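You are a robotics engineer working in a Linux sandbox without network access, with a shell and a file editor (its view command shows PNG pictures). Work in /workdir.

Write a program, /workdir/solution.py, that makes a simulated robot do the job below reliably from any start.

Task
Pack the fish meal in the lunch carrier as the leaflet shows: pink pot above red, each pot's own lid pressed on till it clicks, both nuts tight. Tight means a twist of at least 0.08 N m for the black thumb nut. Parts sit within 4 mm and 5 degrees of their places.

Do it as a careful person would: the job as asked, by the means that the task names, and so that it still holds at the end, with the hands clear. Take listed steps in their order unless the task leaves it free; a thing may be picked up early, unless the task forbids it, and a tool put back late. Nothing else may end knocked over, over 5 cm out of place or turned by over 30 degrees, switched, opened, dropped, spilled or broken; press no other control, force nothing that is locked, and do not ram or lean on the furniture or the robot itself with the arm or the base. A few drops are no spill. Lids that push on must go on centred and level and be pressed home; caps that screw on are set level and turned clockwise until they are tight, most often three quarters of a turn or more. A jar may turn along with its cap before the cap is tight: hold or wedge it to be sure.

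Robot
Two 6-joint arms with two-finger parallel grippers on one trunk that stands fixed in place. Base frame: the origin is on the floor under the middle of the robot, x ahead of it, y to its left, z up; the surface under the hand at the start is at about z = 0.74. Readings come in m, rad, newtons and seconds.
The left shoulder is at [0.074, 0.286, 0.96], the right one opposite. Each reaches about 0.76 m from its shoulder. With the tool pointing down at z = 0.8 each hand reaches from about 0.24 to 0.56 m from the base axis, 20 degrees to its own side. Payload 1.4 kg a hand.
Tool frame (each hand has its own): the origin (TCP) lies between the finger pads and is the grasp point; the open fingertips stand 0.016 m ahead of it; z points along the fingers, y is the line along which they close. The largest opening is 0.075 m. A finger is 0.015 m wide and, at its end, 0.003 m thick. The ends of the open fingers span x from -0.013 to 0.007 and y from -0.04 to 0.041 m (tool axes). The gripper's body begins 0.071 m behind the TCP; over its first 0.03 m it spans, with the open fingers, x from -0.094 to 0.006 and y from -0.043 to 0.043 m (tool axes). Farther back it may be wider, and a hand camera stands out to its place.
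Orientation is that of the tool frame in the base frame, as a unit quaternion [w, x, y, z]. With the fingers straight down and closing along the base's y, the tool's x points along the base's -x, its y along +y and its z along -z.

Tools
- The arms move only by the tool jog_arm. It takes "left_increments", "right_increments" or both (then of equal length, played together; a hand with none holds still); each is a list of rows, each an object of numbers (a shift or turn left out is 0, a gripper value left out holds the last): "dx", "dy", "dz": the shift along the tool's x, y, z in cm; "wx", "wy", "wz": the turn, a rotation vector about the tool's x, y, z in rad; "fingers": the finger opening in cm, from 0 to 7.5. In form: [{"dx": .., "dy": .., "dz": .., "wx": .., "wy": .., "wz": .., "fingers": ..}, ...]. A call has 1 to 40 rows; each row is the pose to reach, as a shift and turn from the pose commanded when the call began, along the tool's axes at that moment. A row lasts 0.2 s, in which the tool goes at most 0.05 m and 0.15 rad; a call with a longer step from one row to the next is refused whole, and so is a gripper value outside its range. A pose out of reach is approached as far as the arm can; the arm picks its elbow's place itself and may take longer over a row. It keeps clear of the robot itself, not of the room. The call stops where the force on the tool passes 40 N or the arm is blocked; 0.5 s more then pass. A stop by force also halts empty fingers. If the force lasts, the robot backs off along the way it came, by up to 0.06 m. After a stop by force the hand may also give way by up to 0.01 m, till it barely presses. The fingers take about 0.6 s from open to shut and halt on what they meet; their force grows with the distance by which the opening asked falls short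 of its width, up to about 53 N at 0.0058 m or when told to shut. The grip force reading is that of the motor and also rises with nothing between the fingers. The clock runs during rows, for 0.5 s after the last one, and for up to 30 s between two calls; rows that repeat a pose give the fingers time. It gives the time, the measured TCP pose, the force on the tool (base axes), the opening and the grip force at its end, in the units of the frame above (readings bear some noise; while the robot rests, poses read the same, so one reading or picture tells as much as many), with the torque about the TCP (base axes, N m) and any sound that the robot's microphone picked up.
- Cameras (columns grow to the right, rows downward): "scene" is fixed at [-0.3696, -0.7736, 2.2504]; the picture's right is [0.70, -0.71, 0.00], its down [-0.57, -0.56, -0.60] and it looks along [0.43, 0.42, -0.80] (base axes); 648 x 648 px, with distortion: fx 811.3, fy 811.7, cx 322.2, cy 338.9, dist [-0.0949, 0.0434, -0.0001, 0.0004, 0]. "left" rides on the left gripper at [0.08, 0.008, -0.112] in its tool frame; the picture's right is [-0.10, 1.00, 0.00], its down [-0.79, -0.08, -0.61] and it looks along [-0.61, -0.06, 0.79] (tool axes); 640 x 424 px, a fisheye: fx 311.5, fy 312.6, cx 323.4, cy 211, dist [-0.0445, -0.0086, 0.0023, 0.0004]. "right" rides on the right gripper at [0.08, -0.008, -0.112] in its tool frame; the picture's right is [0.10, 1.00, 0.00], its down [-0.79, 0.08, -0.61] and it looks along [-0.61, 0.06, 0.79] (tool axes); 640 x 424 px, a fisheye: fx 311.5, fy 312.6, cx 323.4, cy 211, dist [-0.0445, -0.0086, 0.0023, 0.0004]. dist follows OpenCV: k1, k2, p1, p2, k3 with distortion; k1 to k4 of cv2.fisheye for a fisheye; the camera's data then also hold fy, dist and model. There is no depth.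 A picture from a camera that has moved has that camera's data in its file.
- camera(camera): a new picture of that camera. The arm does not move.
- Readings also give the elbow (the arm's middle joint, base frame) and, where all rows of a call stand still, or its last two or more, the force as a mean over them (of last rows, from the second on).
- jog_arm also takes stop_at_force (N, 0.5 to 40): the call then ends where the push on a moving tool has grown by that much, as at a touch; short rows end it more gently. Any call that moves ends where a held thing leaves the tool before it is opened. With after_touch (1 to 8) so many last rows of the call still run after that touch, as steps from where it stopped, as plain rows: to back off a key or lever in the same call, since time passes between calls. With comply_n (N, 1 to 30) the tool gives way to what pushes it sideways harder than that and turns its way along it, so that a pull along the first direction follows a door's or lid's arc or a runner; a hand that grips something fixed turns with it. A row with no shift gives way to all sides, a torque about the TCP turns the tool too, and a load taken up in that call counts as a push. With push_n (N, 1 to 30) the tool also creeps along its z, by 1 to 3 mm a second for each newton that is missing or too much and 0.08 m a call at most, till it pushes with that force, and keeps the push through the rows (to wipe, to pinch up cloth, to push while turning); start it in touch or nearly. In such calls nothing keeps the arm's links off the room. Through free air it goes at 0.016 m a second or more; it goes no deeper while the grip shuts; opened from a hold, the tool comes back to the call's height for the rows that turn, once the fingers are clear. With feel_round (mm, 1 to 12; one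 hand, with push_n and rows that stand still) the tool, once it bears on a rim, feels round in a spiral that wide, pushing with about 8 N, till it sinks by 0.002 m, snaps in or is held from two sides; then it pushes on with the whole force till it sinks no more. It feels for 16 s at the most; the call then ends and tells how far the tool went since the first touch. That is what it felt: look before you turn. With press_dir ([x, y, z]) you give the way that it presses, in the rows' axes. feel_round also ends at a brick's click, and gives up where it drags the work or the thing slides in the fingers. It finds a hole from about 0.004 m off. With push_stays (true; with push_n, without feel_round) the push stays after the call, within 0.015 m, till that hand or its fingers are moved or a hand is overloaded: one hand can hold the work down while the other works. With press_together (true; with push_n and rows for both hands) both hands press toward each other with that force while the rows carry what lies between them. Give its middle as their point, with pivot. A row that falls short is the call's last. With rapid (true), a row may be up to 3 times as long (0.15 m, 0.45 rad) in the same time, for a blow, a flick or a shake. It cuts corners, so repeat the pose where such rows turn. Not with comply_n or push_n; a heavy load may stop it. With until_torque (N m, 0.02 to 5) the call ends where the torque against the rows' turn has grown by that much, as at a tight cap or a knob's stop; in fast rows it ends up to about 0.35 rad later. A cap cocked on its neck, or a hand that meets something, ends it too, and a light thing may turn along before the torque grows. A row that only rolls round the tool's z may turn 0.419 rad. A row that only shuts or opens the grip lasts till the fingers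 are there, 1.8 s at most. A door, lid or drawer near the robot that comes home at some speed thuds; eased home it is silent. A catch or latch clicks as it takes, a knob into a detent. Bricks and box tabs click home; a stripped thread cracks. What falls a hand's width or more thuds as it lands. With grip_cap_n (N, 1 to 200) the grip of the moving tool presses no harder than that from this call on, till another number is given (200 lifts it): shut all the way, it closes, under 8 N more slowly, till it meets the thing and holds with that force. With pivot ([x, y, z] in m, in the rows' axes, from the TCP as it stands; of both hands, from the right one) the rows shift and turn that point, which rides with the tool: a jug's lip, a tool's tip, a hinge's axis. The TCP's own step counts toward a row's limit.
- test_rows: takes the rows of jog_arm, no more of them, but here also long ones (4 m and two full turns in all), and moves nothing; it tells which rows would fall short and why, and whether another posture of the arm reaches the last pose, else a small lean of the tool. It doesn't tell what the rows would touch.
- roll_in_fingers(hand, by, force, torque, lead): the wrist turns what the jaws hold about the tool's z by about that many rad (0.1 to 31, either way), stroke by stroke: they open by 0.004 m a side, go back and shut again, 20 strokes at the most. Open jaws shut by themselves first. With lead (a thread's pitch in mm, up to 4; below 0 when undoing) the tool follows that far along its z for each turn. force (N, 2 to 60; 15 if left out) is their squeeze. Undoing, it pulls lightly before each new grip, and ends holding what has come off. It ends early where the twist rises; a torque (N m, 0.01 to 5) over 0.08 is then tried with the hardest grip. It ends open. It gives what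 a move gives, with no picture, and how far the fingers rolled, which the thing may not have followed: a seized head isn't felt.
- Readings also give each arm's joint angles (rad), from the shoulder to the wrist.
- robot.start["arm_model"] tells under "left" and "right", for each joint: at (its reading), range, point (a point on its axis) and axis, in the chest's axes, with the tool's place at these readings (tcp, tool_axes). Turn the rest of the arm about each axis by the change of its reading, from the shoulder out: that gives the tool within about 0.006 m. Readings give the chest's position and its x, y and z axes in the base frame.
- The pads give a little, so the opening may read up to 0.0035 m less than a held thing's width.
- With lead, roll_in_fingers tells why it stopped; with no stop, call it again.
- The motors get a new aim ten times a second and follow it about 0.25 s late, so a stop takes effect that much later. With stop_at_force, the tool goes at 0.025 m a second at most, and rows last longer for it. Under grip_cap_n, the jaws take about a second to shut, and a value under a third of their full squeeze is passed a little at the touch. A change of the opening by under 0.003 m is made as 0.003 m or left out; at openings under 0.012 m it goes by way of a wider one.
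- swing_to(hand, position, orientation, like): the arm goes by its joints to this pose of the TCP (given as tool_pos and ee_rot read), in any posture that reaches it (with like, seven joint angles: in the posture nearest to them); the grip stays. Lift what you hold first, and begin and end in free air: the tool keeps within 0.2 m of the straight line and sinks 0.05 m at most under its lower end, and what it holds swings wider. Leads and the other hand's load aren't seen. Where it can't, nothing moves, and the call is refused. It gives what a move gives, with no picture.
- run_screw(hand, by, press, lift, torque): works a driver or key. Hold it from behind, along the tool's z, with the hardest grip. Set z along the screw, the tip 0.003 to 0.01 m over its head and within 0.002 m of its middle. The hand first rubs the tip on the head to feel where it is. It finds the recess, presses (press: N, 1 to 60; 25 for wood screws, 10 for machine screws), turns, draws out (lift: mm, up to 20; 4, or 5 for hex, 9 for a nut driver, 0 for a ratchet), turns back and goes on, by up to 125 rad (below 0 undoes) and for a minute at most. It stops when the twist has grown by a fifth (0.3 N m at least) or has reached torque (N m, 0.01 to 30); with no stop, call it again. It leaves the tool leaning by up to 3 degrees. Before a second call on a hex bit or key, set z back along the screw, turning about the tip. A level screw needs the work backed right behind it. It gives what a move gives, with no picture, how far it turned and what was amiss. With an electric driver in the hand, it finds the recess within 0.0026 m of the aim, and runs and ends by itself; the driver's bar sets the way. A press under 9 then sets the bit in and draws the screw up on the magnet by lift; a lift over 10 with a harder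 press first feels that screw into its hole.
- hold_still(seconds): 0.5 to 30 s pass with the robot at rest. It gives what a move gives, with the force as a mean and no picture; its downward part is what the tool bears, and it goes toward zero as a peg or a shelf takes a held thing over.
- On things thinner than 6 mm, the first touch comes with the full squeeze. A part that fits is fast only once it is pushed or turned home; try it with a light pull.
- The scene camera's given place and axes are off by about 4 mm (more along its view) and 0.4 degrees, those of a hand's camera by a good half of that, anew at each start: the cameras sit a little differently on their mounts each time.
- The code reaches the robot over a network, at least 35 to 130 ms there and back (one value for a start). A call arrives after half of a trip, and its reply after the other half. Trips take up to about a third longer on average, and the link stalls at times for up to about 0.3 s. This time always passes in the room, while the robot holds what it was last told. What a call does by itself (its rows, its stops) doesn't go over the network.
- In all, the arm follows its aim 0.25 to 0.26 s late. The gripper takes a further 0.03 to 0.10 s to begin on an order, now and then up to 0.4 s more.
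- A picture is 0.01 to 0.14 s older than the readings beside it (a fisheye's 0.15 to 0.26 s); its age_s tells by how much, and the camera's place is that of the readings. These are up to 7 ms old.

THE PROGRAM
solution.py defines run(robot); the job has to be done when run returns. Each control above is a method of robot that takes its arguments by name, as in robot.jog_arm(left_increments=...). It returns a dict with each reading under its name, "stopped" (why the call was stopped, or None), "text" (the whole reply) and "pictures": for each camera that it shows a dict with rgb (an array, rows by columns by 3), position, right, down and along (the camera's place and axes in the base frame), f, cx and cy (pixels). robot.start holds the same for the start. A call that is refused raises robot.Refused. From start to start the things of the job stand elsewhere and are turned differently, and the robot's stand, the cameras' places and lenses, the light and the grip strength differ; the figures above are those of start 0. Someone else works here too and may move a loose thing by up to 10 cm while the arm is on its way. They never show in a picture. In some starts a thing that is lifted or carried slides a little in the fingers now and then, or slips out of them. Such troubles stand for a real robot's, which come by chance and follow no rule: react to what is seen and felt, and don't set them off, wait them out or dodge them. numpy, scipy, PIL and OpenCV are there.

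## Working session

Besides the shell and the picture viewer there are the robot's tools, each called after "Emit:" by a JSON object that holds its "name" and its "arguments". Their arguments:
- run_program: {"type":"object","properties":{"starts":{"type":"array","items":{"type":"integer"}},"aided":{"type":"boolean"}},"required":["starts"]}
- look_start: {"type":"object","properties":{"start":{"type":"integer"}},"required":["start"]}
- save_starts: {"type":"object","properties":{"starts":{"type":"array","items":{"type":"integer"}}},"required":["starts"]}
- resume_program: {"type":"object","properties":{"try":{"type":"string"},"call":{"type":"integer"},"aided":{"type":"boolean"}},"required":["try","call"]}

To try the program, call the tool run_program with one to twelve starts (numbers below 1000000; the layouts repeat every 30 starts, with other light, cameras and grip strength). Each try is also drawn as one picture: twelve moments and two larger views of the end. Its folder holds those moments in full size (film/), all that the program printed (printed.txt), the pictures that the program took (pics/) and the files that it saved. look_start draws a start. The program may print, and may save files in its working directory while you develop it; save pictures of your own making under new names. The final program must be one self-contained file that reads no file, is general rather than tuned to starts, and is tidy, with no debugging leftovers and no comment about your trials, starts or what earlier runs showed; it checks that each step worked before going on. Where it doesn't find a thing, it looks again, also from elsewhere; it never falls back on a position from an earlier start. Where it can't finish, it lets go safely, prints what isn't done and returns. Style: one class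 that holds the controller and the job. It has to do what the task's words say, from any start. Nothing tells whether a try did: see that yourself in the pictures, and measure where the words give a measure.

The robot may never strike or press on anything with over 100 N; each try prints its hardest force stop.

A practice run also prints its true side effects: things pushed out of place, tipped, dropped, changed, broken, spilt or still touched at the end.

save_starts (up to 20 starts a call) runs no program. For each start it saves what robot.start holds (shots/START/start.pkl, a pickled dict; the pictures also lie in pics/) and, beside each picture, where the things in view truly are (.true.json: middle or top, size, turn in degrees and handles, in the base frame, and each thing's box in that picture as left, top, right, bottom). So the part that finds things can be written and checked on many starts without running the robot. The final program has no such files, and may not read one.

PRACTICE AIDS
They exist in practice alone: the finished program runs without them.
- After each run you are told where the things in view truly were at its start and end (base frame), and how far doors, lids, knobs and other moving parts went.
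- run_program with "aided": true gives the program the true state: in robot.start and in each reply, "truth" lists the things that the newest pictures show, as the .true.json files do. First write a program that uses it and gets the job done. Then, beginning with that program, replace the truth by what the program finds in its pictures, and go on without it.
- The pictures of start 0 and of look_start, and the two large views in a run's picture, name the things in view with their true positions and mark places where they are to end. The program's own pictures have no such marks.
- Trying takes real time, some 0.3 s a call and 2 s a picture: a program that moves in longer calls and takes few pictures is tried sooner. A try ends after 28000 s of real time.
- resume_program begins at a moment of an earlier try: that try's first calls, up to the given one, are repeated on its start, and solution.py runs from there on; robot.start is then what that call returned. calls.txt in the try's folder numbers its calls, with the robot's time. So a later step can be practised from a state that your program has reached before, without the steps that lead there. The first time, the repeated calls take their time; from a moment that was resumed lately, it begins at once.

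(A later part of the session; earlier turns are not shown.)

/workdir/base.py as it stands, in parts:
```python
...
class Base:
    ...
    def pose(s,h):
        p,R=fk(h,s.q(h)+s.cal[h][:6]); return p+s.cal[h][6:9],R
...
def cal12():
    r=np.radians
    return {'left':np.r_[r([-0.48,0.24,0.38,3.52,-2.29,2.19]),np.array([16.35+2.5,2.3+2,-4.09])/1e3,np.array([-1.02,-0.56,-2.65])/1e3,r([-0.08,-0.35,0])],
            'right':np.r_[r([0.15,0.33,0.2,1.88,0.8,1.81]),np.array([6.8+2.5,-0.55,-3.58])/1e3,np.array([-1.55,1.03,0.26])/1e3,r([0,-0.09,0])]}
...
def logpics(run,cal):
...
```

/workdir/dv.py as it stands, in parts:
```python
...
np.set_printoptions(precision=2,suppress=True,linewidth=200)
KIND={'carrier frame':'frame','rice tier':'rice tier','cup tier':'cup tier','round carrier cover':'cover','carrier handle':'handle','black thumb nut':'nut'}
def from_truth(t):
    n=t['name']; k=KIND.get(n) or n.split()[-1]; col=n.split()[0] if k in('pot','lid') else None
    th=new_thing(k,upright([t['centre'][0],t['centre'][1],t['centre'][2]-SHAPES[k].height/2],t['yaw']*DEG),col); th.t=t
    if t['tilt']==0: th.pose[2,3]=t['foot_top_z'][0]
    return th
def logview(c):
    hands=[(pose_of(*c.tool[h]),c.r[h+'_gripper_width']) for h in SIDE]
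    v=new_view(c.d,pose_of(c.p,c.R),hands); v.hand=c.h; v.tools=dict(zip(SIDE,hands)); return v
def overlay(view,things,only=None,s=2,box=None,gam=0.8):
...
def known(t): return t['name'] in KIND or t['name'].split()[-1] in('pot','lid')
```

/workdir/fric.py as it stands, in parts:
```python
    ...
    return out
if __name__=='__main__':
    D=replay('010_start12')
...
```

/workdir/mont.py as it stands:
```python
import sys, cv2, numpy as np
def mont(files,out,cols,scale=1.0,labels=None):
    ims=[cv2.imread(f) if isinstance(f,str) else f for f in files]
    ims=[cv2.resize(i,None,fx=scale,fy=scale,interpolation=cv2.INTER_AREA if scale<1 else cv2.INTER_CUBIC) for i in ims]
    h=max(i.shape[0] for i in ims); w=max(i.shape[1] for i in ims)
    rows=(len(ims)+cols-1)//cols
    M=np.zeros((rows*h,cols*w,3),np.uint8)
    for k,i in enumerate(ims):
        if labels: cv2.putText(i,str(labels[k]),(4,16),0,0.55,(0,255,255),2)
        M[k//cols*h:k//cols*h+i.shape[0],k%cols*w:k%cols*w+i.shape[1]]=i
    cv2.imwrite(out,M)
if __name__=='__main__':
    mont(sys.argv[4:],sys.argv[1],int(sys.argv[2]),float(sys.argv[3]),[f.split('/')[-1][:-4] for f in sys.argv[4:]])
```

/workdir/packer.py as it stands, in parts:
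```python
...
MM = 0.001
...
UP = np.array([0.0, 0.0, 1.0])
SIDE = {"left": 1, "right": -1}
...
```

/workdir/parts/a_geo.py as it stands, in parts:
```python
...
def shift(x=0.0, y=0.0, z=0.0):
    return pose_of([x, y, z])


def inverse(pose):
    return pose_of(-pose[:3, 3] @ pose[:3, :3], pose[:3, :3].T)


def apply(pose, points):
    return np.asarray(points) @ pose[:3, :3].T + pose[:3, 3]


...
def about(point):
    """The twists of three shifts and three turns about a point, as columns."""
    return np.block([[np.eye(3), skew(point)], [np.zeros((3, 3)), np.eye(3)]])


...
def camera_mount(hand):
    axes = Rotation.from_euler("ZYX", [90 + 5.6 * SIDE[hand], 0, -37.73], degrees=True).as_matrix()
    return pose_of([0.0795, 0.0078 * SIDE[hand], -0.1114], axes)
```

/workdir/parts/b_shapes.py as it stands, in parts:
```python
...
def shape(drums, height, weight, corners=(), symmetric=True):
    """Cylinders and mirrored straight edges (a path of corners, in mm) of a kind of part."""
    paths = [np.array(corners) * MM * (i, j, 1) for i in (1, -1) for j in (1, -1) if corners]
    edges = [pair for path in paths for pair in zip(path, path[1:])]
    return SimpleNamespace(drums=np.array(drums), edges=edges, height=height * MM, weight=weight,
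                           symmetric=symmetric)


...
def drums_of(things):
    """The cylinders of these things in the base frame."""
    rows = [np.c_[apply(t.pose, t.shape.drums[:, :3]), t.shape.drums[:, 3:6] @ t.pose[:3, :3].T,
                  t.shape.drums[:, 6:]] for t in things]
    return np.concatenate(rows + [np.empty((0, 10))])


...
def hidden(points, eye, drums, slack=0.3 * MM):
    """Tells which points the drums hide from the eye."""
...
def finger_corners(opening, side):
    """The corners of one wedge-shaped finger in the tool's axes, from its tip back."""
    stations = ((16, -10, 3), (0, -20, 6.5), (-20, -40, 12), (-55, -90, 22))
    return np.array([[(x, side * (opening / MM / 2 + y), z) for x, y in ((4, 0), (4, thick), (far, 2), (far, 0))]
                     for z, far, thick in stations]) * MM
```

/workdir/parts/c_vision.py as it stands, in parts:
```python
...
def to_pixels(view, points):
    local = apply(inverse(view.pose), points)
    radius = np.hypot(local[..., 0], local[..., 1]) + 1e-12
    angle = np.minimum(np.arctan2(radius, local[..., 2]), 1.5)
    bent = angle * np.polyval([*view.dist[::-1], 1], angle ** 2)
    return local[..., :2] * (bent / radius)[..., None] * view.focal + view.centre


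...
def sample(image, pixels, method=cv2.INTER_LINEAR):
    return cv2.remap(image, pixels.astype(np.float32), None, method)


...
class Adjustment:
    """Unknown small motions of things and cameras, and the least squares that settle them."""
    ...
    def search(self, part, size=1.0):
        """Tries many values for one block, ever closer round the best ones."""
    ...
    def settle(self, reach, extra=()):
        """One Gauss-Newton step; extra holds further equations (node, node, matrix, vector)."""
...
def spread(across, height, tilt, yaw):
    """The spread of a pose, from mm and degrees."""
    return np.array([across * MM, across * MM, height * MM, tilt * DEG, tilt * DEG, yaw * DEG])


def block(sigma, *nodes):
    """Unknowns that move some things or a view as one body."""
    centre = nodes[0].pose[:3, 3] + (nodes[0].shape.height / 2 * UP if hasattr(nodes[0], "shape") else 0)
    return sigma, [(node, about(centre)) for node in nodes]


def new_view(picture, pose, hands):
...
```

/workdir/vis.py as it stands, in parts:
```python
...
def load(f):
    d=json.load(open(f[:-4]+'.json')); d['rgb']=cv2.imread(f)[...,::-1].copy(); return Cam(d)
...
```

View /workdir/tmp/a.png

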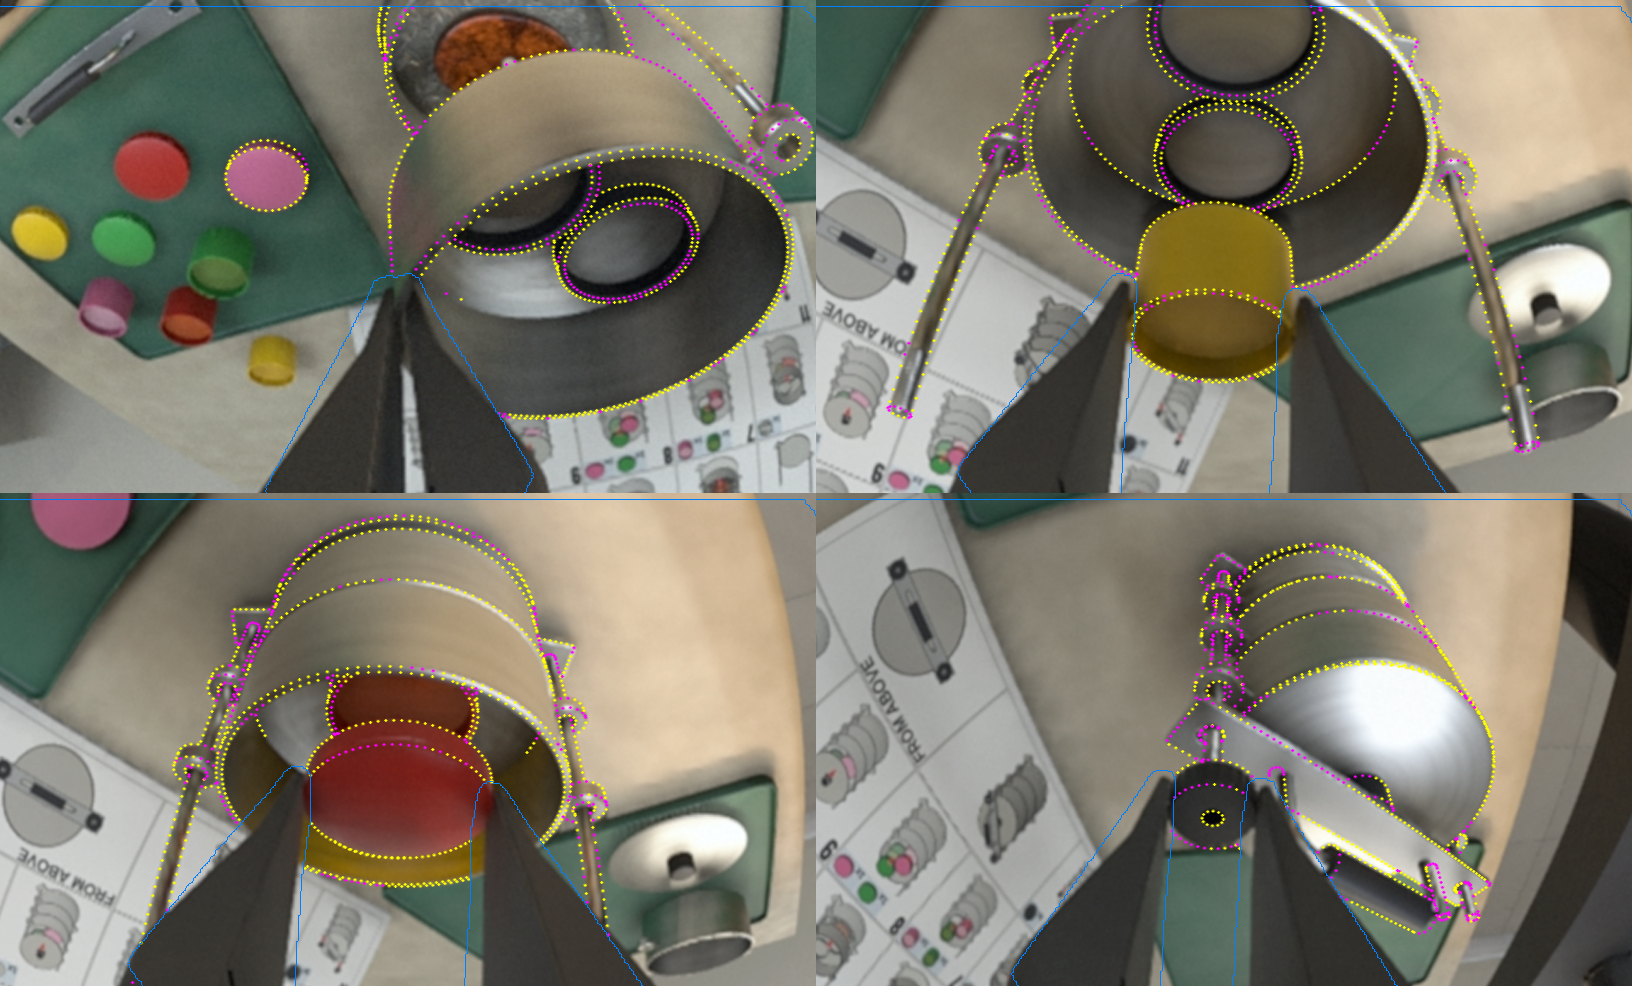

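```bash
cd /workdir; cat > t2.py <<'E'
from dv import *
import sys
cal=cal12()
for h in cal: cal[h][8]=-0.001
D=[]
for n in ['009','010','011','012','015','016','017']:
  for i,c in enumerate(logpics(n+'_start12',cal)):
    if c.h=='scene': continue
    v=logview(c); T=[from_truth(t) for t in c.truth if known(t)]; T=[t for t in T if np.linalg.norm(t.pose[:3,3]-v.pose[:3,3])<0.36]
    if not T: continue
    B=[block(spread(1.5,1.5,.3,.3),v)]+[block(spread(.4,.4,1.5*t.t['tilt'] if t.t['tilt'] else .2,.4),t) for t in T]
    A=Adjustment([v],T,B); A.search(A.slices[0])
    for s,t in zip(A.slices[1:],T):
        if t.t['tilt']: A.search(s)
    for r in (1.5,1,.7,.7): A.settle(r)
    v.edges=(v.edges[0].astype(np.float16),); del v.smooth; v.off=A.values[:6]; v.name=(n,i)
    D.append((v,T))
pickle.dump(D,open('tmp/D.pkl','wb'))
for h in SIDE: O=np.array([v.off for v,T in D if v.hand==h])*1e3; print(h,len(O),O.mean(0),O.std(0))
E
cat > t3.py <<'E'
from dv import *
D=pickle.load(open('tmp/D.pkl','rb'))
def scan(kinds,xy,z,r,dz=4,dr=2.5,far=0.26,flank=None):
    Zs=np.arange(-dz,dz+.01,.25) if not flank else np.array([0.]); Rs=np.arange(-dr,dr+.01,.125); S=np.zeros((len(Zs),len(Rs))); N=0
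    for v,T in D:
        dr_=drums_of(T); E=None
        for t in T:
            if t.kind not in kinds: continue
            for x,y in xy:
                eye=apply(inverse(t.pose),v.pose[:3,3]); c=np.array([x,y,z])*MM
                if np.linalg.norm(eye-c)>far: continue
                if flank:
                    d=(eye-c)[:2]; a=np.repeat(np.arctan2(d[1],d[0])+np.array([1,-1])*np.arccos(min(1,r*MM/np.linalg.norm(d))),20); c=c+np.tile(np.linspace(0,flank*MM,20),2)[:,None]*UP
                else: a=np.arange(0,6.28,max(0.06,1.5/r))
                U=np.c_[np.cos(a),np.sin(a),0*a]; Tn=np.c_[-np.sin(a),np.cos(a),0*a] if not flank else U*0+UP; c=c+U*0
                P=apply(t.pose,c+r*MM*U); px=to_pixels(v,P); ok=(sample(v.mask,px[None],cv2.INTER_NEAREST)[0]>0)&~hidden(P,v.pose[:3,3],dr_,0.6*MM)
                if ok.sum()<2: continue
                if E is None: E=v.edges[0].astype(np.float32)
                tt=to_pixels(v,apply(t.pose,c+r*MM*U+1e-5*Tn))-px; tt=(tt/np.linalg.norm(tt,axis=1)[:,None])[ok]
                Q=c[ok]+(r+Rs[None,:,None,None])*MM*U[ok]+Zs[:,None,None,None]*MM*UP
                F=sample(E,to_pixels(v,apply(t.pose,Q)).reshape(-1,ok.sum(),2))
                S+=np.maximum(F[...,0]*(tt[:,1]**2-tt[:,0]**2)-F[...,1]*2*tt[:,0]*tt[:,1],0).sum(1).reshape(S.shape); N+=ok.sum()
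    S/=max(N,1); pk=np.argwhere(S==cv2.dilate(S,np.ones((5,5)))); pk=sorted(pk,key=lambda p:-S[tuple(p)])[:3]
    print(kinds[0],xy[0],'flank' if flank else 'z',z,'r',r,'n',N,'->',' '.join('(z%.2f r%.2f %.2f)'%(z+Zs[i],r+Rs[j],S[i,j]) for i,j in pk))
O=[(0,0)]; EA=[(-72,0),(72,0)]; RI=[(0,28.5),(0,-28.5)]; TI=['cup tier','rice tier']
if __name__=='__main__':
  for a in [(['frame'],O,4,63,4,2.5,.36),(['frame'],O,0,63,4,2.5,.36),(['frame'],EA,187,3,3,1.5),(TI,O,50,61),(TI,O,50,59),(TI,O,4,61),(['cup tier'],O,4,59),(TI,EA,42.5,9),(TI,EA,36.5,9),(TI,EA,42.5,4.4),
    (['cup tier'],RI,11,28),(['cup tier'],RI,11,25.5),(['cup tier'],RI,4,28),(['cup tier'],RI,4,25.5),(['rice tier'],O,30,59,10,2),(['rice tier'],O,38,33,8,5),(['pot'],O,32,24),(['pot'],O,32,22.5),(['pot'],O,0,24),(['pot'],O,24,22.5,6),
    (['lid'],O,8.3,27),(['lid'],O,0,27),(['cover'],O,6,61.5),(['cover'],O,4,61.5),(['cover'],O,21,12),(['cover'],O,9,12),(['handle'],EA,4,4),(['nut'],O,15,13),(['nut'],O,5,13),(['nut'],O,15,3,3,1.5),(['nut'],O,0,8,2,4)]: scan(*a)
  scan(['frame'],EA,60,3,flank=95,dr=1.5); scan(['frame'],EA,168,3,flank=17,dr=1.5); scan(TI,O,6,61,flank=40); scan(['pot'],O,2,24,flank=12); scan(['pot'],O,16,24,flank=12); scan(['lid'],O,1,27,flank=6); scan(['nut'],O,7,13,flank=7); scan(['cover'],O,12,12,flank=7); scan(['handle'],[(45,0),(-45,0)],8,2.5,flank=15,dr=1.5)
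E
time python t2.py; time python t3.py
```

```text
left 38 [-2.51  0.32 -0.48 -1.04  1.89  0.07] [1.14 1.11 1.13 4.06 2.93 2.49]
right 86 [-0.71 -1.02  1.14 -4.3  -6.73 -0.89] [0.84 0.77 0.71 3.52 3.14 2.74]
frame (0, 0) z 4 r 63 n 2113 -> (z8.00 r63.38 0.50) (z4.25 r63.12 0.43) (z7.25 r60.50 0.43)
frame (0, 0) z 0 r 63 n 1929 -> (z4.00 r63.00 0.43) (z-3.00 r60.50 0.40) (z-1.00 r63.12 0.40)
frame (-72, 0) z 187 r 3 n 1100 -> (z187.25 r2.38 0.26)
cup tier (0, 0) z 50 r 61 n 7741 -> (z50.00 r58.88 0.57) (z49.75 r61.12 0.50)
cup tier (0, 0) z 50 r 59 n 7154 -> (z50.00 r58.88 0.63) (z48.25 r60.50 0.46) (z49.25 r61.12 0.45)
cup tier (0, 0) z 4 r 61 n 2812 -> (z3.75 r60.12 0.45) (z1.00 r63.50 0.15)
cup tier (0, 0) z 4 r 59 n 2342 -> (z5.00 r58.75 0.52) (z2.75 r56.50 0.22) (z8.00 r61.00 0.17)
cup tier (-72, 0) z 42.5 r 9 n 6303 -> (z42.25 r9.00 0.36) (z43.25 r8.25 0.36) (z38.50 r9.88 0.22)
cup tier (-72, 0) z 36.5 r 9 n 3309 -> (z36.50 r9.00 0.35) (z40.50 r8.75 0.26)
cup tier (-72, 0) z 42.5 r 4.4 n 3008 -> (z43.00 r4.03 0.40) (z44.75 r6.90 0.24) (z40.00 r6.90 0.19)
cup tier (0, 28.5) z 11 r 28 n 5074 -> (z11.25 r27.62 0.55) (z9.00 r25.75 0.46) (z7.00 r28.38 0.42)
cup tier (0, 28.5) z 11 r 25.5 n 4910 -> (z11.25 r27.62 0.56) (z10.50 r24.50 0.55) (z9.00 r25.75 0.47)
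cup tier (0, 28.5) z 4 r 28 n 1531 -> (z4.25 r27.75 0.65) (z8.00 r25.50 0.35) (z1.25 r30.50 0.22)
cup tier (0, 28.5) z 4 r 25.5 n 3001 -> (z4.00 r24.25 0.69) (z8.00 r26.25 0.46) (z7.50 r28.00 0.46)
rice tier (0, 0) z 30 r 59 n 267 -> (z30.75 r57.38 0.54) (z30.50 r57.75 0.54) (z24.00 r58.75 0.37)
rice tier (0, 0) z 38 r 33 n 525 -> (z37.00 r30.88 0.32) (z40.75 r31.75 0.32) (z38.75 r28.25 0.31)
pot (0, 0) z 32 r 24 n 5454 -> (z31.75 r24.12 0.63) (z31.75 r22.12 0.57)
pot (0, 0) z 32 r 22.5 n 5291 -> (z31.75 r24.12 0.62) (z31.75 r22.12 0.57) (z28.00 r20.00 0.32)
pot (0, 0) z 0 r 24 n 2134 -> (z1.50 r24.12 0.67) (z0.00 r26.50 0.20) (z4.00 r22.38 0.20)
pot (0, 0) z 24 r 22.5 n 2897 -> (z23.75 r22.25 0.62) (z30.00 r25.00 0.54) (z30.00 r23.00 0.46)
lid (0, 0) z 8.3 r 27 n 6754 -> (z8.30 r27.12 0.79)
lid (0, 0) z 0 r 27 n 2967 -> (z0.00 r27.12 0.63) (z4.00 r26.62 0.38) (z-1.50 r29.50 0.19)
cover (0, 0) z 6 r 61.5 n 2151 -> (z6.00 r61.62 0.72) (z2.50 r60.00 0.31) (z4.75 r59.00 0.26)
cover (0, 0) z 4 r 61.5 n 1232 -> (z5.75 r61.62 0.69) (z2.25 r59.88 0.42) (z6.00 r59.00 0.35)
cover (0, 0) z 21 r 12 n 770 -> (z20.75 r12.00 0.55) (z22.00 r10.88 0.49) (z24.25 r13.38 0.21)
cover (0, 0) z 9 r 12 n 536 -> (z6.75 r11.62 0.59) (z5.00 r14.50 0.25) (z13.00 r9.50 0.07)
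handle (-72, 0) z 4 r 4 n 393 -> (z3.75 r4.12 0.59) (z0.00 r6.50 0.14)
nut (0, 0) z 15 r 13 n 720 -> (z14.75 r12.25 0.49)
nut (0, 0) z 5 r 13 n 410 -> (z6.00 r12.75 0.55) (z1.00 r14.88 0.25) (z9.00 r10.50 0.16)
nut (0, 0) z 15 r 3 n 195 -> (z15.00 r3.12 0.66)
nut (0, 0) z 0 r 8 n 54 -> (z1.75 r9.50 0.45) (z-2.00 r12.00 0.15) (z2.00 r4.00 0.06)
frame (-72, 0) flank 60 r 3 n 1877 -> (z60.00 r2.88 0.52)
frame (-72, 0) flank 168 r 3 n 3644 -> (z168.00 r2.88 0.53) (z168.00 r1.50 0.30)
cup tier (0, 0) flank 6 r 61 n 3148 -> (z6.00 r60.50 0.44) (z6.00 r58.62 0.28) (z6.00 r63.50 0.17)
pot (0, 0) flank 2 r 24 n 2264 -> (z2.00 r24.12 0.70) (z2.00 r22.12 0.32) (z2.00 r26.50 0.24)
pot (0, 0) flank 16 r 24 n 1977 -> (z16.00 r23.88 0.63) (z16.00 r26.00 0.13)
lid (0, 0) flank 1 r 27 n 2212 -> (z1.00 r27.00 0.75) (z1.00 r29.50 0.14)
nut (0, 0) flank 7 r 13 n 430 -> (z7.00 r12.88 0.73) (z7.00 r11.12 0.27)
cover (0, 0) flank 12 r 12 n 612 -> (z12.00 r11.62 0.52) (z12.00 r14.50 0.13)
handle (45, 0) flank 8 r 2.5 n 923 -> (z8.00 r1.00 0.35) (z8.00 r2.75 0.24)
real	0m17.837s
user	0m31.448s
sys	0m1.021s

real	0m13.271s
user	0m12.558s
sys	0m1.077s
```

```bash
cd /workdir; cat > t4.py <<'E'
from t3 import *
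import glob,json
for z in (6,18,30,42): scan(TI,O,z,60.5,flank=7,dr=1.5)
scan(TI,O,47,61,3,1.5)
ims=[]
for s in (11,9):
  for h in SIDE:
    F=sorted(glob.glob(f'runs/018_start{s}/pics/*_{h}.png'))[1:]; d=json.load(open(F[0][:-3]+'json'))
    d['rgb']=np.percentile([cv2.imread(f)[...,::-1] for f in F],75,axis=0).astype(np.uint8)
    v=new_view(d,camera_mount(h),[]); im=cv2.resize((255*(v.rgb[...,::-1]/255)**.6).astype(np.uint8),None,fx=2,fy=2,interpolation=cv2.INTER_CUBIC)
    for sd in (1,-1):
        C=finger_corners(.0752,sd)
        for k,col in enumerate([(0,255,255),(0,0,255),(0,255,0),(255,0,0)]):
            for u in to_pixels(v,C[:,k]): cv2.circle(im,tuple(np.round((u+.5)*2-.5).astype(int)),2,col,-1)
    ims.append(im[300:760,240:1040])
mont(ims,'tmp/a.png',2)
E
python t4.py
```

```text
cup tier (0, 0) flank 6 r 60.5 n 3052 -> (z6.00 r60.88 0.47)
cup tier (0, 0) flank 18 r 60.5 n 3506 -> (z18.00 r60.25 0.45)
cup tier (0, 0) flank 30 r 60.5 n 3675 -> (z30.00 r60.25 0.46)
cup tier (0, 0) flank 42 r 60.5 n 3802 -> (z42.00 r61.12 0.54) (z42.00 r59.00 0.45)
cup tier (0, 0) z 47 r 61 n 4684 -> (z50.00 r61.12 0.49) (z46.75 r59.50 0.42) (z50.00 r59.50 0.40)
```

View /workdir/tmp/a.png

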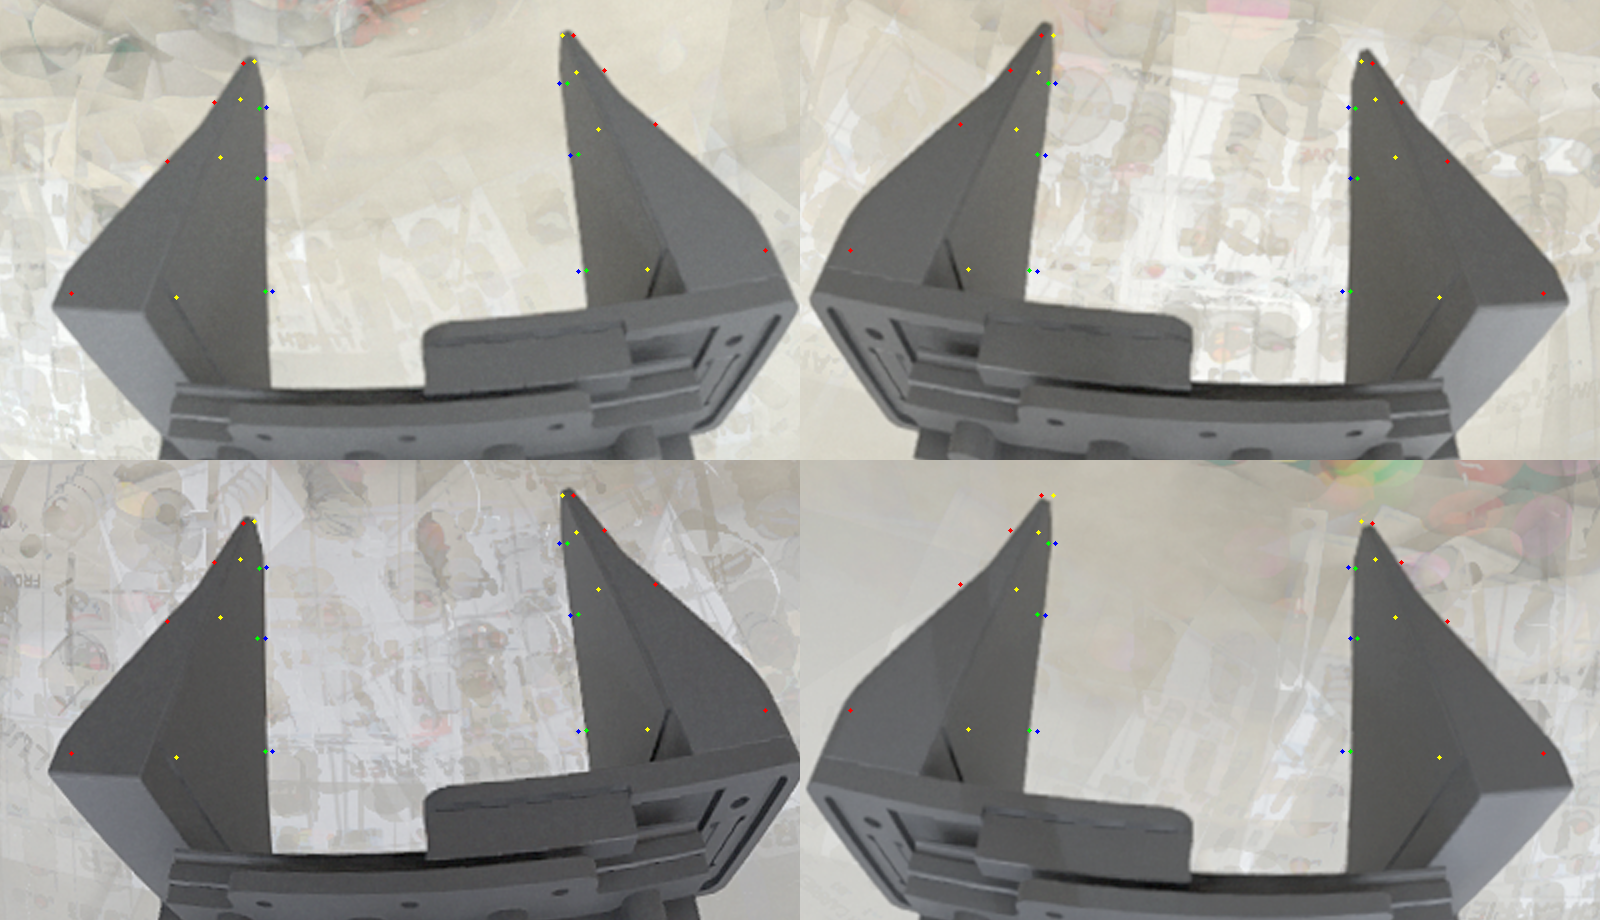

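```bash
cd /workdir; cat > t5.py <<'E'
from dv import *
import glob,json
V=[]
for s in [1,2,5,6,7,9,11,14,15,18,0,12]:
  for h in SIDE:
    F=sorted(glob.glob(f'runs/018_start{s}/pics/*_{h}.png'))[1:]; d=json.load(open(F[0][:-3]+'json'))
    d['rgb']=np.percentile([cv2.imread(f)[...,::-1] for f in F],75,axis=0).astype(np.uint8)
    v=new_view(d,camera_mount(h),[]); v.h=h; v.s=s; V.append(v)
W=37.6
P=np.array([(-41,0,-20),(-20,0,0),(-10,0,15),(4,0.3,17),(4,3,17),(5,7,-1),(6,13,-20),(6.5,18.5,-36)],float)
def thing(P):
    E=[]
    for sd in(1,-1):
        Q=(P+[0,W,0])*[1,sd,1]*MM; E+=list(zip(Q,Q[1:]))
    return SimpleNamespace(pose=np.eye(4),shape=SimpleNamespace(drums=np.empty((0,10)),edges=E,height=0))
def score(P):
    t=thing(P); S=0
    for v in V:
        X=[(a+(b-a)*np.linspace(.08,.92,int(n))[:,None],b-a) for (a,b),n in zip(t.shape.edges,[12,8,6,2,8,10,8]*2)]
        for x,d in X:
            px=to_pixels(v,x); tt=to_pixels(v,x+1e-4*d)-px; tt/=np.linalg.norm(tt,axis=1)[:,None]; F=sample(v.edges[0]*.5+v.edges[1]*.5 if 0 else v.mix,px[None])[0]
            S+=(F[:,0]*(tt[:,1]**2-tt[:,0]**2)-F[:,1]*2*tt[:,0]*tt[:,1]).sum()
    return S/len(V)/108
for v in V: v.mix=v.edges[0]*.5+v.edges[1]*.5
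for it in range(4):
    O=[]
    for v in V:
        v.pose=camera_mount(v.h); A=Adjustment([v],[thing(P)],[(spread(2,2,.2,.2),[(v,about([0,0,0]))])]); A.search(A.slices[0])
        for r in (1.5,1,.7): A.settle(r)
        O.append(A.values)
    O=np.array(O)*1e3; print(O[0::2].mean(0),O[1::2].mean(0),O.std(0))
    if it==3: break
    m=O[:,:3].mean(0)*[1,0,1]*MM
    for v in V: v.pose=shift(*-m)@v.pose
    P=P-m/MM*[1,0,1]; best=score(P)
    for st in (1,.5,.25):
      for i,k in [(0,0),(1,0),(2,0),(2,2),(3,1),(3,2),(4,1),(4,2),(5,1),(5,2),(6,1),(7,1)]:
        for sg in (1,-1):
            while True:
                Q=P.copy(); Q[i,k]+=sg*st; s=score(Q)
                if s<=best: break
                P,best=Q,s
    print(best,P.round(1).tolist())
print(O[-2:],O[-4:-2])
mont([overlay(v,[thing(P)],box=(170,150,470,300),s=2.5) for v in V[10:14]],'tmp/a.png',2)
E
time python t5.py
```

```text
[-0.46  0.19  3.33 -0.72  0.05  0.51] [-0.24  0.74  3.26 -0.33 -0.01 -0.  ] [2.1  1.51 1.78 1.13 0.72 0.77]
0.6141185974162511 [[-32.6, 0.0, -23.3], [-19.9, 0.0, -3.3], [-7.9, 0.0, 13.0], [4.4, -0.4, 15.0], [4.4, 5.5, 11.2], [5.4, 7.8, -8.5], [6.4, 13.0, -23.3], [6.9, 18.8, -39.3]]
[-0.19  0.2   0.14 -1.18 -1.25  0.23] [-0.04  0.92  0.59 -0.78 -1.11  0.55] [2.2  1.68 2.01 1.49 0.75 0.84]
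0.6441511165488468 [[-32.5, 0.0, -23.7], [-19.8, 0.0, -3.7], [-7.5, 0.0, 12.8], [4.5, -0.2, 15.3], [4.5, 5.8, 9.1], [5.5, 7.8, -8.9], [6.5, 12.8, -23.7], [7.0, 19.0, -39.7]]
[-0.14  0.21 -0.27 -0.99 -2.95  0.45] [ 0.01  0.9   0.19 -0.98 -2.83  0.27] [2.21 1.68 2.02 1.52 0.86 0.87]
0.6486285393268841 [[-32.5, 0.0, -23.6], [-19.7, 0.0, -3.6], [-7.2, 0.0, 13.1], [4.5, 0.1, 15.9], [4.5, 6.0, 7.4], [5.5, 7.8, -8.9], [6.5, 12.8, -23.6], [7.0, 18.8, -39.6]]
[-0.08  0.22 -0.31 -1.12 -1.77  0.63] [ 0.08  0.9   0.19 -0.82 -1.24  0.31] [2.2  1.68 2.03 1.57 0.87 0.83]
[[-0.05 -1.33 -0.6  -0.55 -2.31  0.44]
 [-0.4   0.12  0.62  0.5  -1.69 -0.28]] [[-0.64 -0.55  1.52  0.82 -0.67 -0.29]
 [-2.47 -0.67 -1.06 -1.23 -1.81  0.82]]
real	0m10.483s
user	0m11.801s
sys	0m0.432s
```

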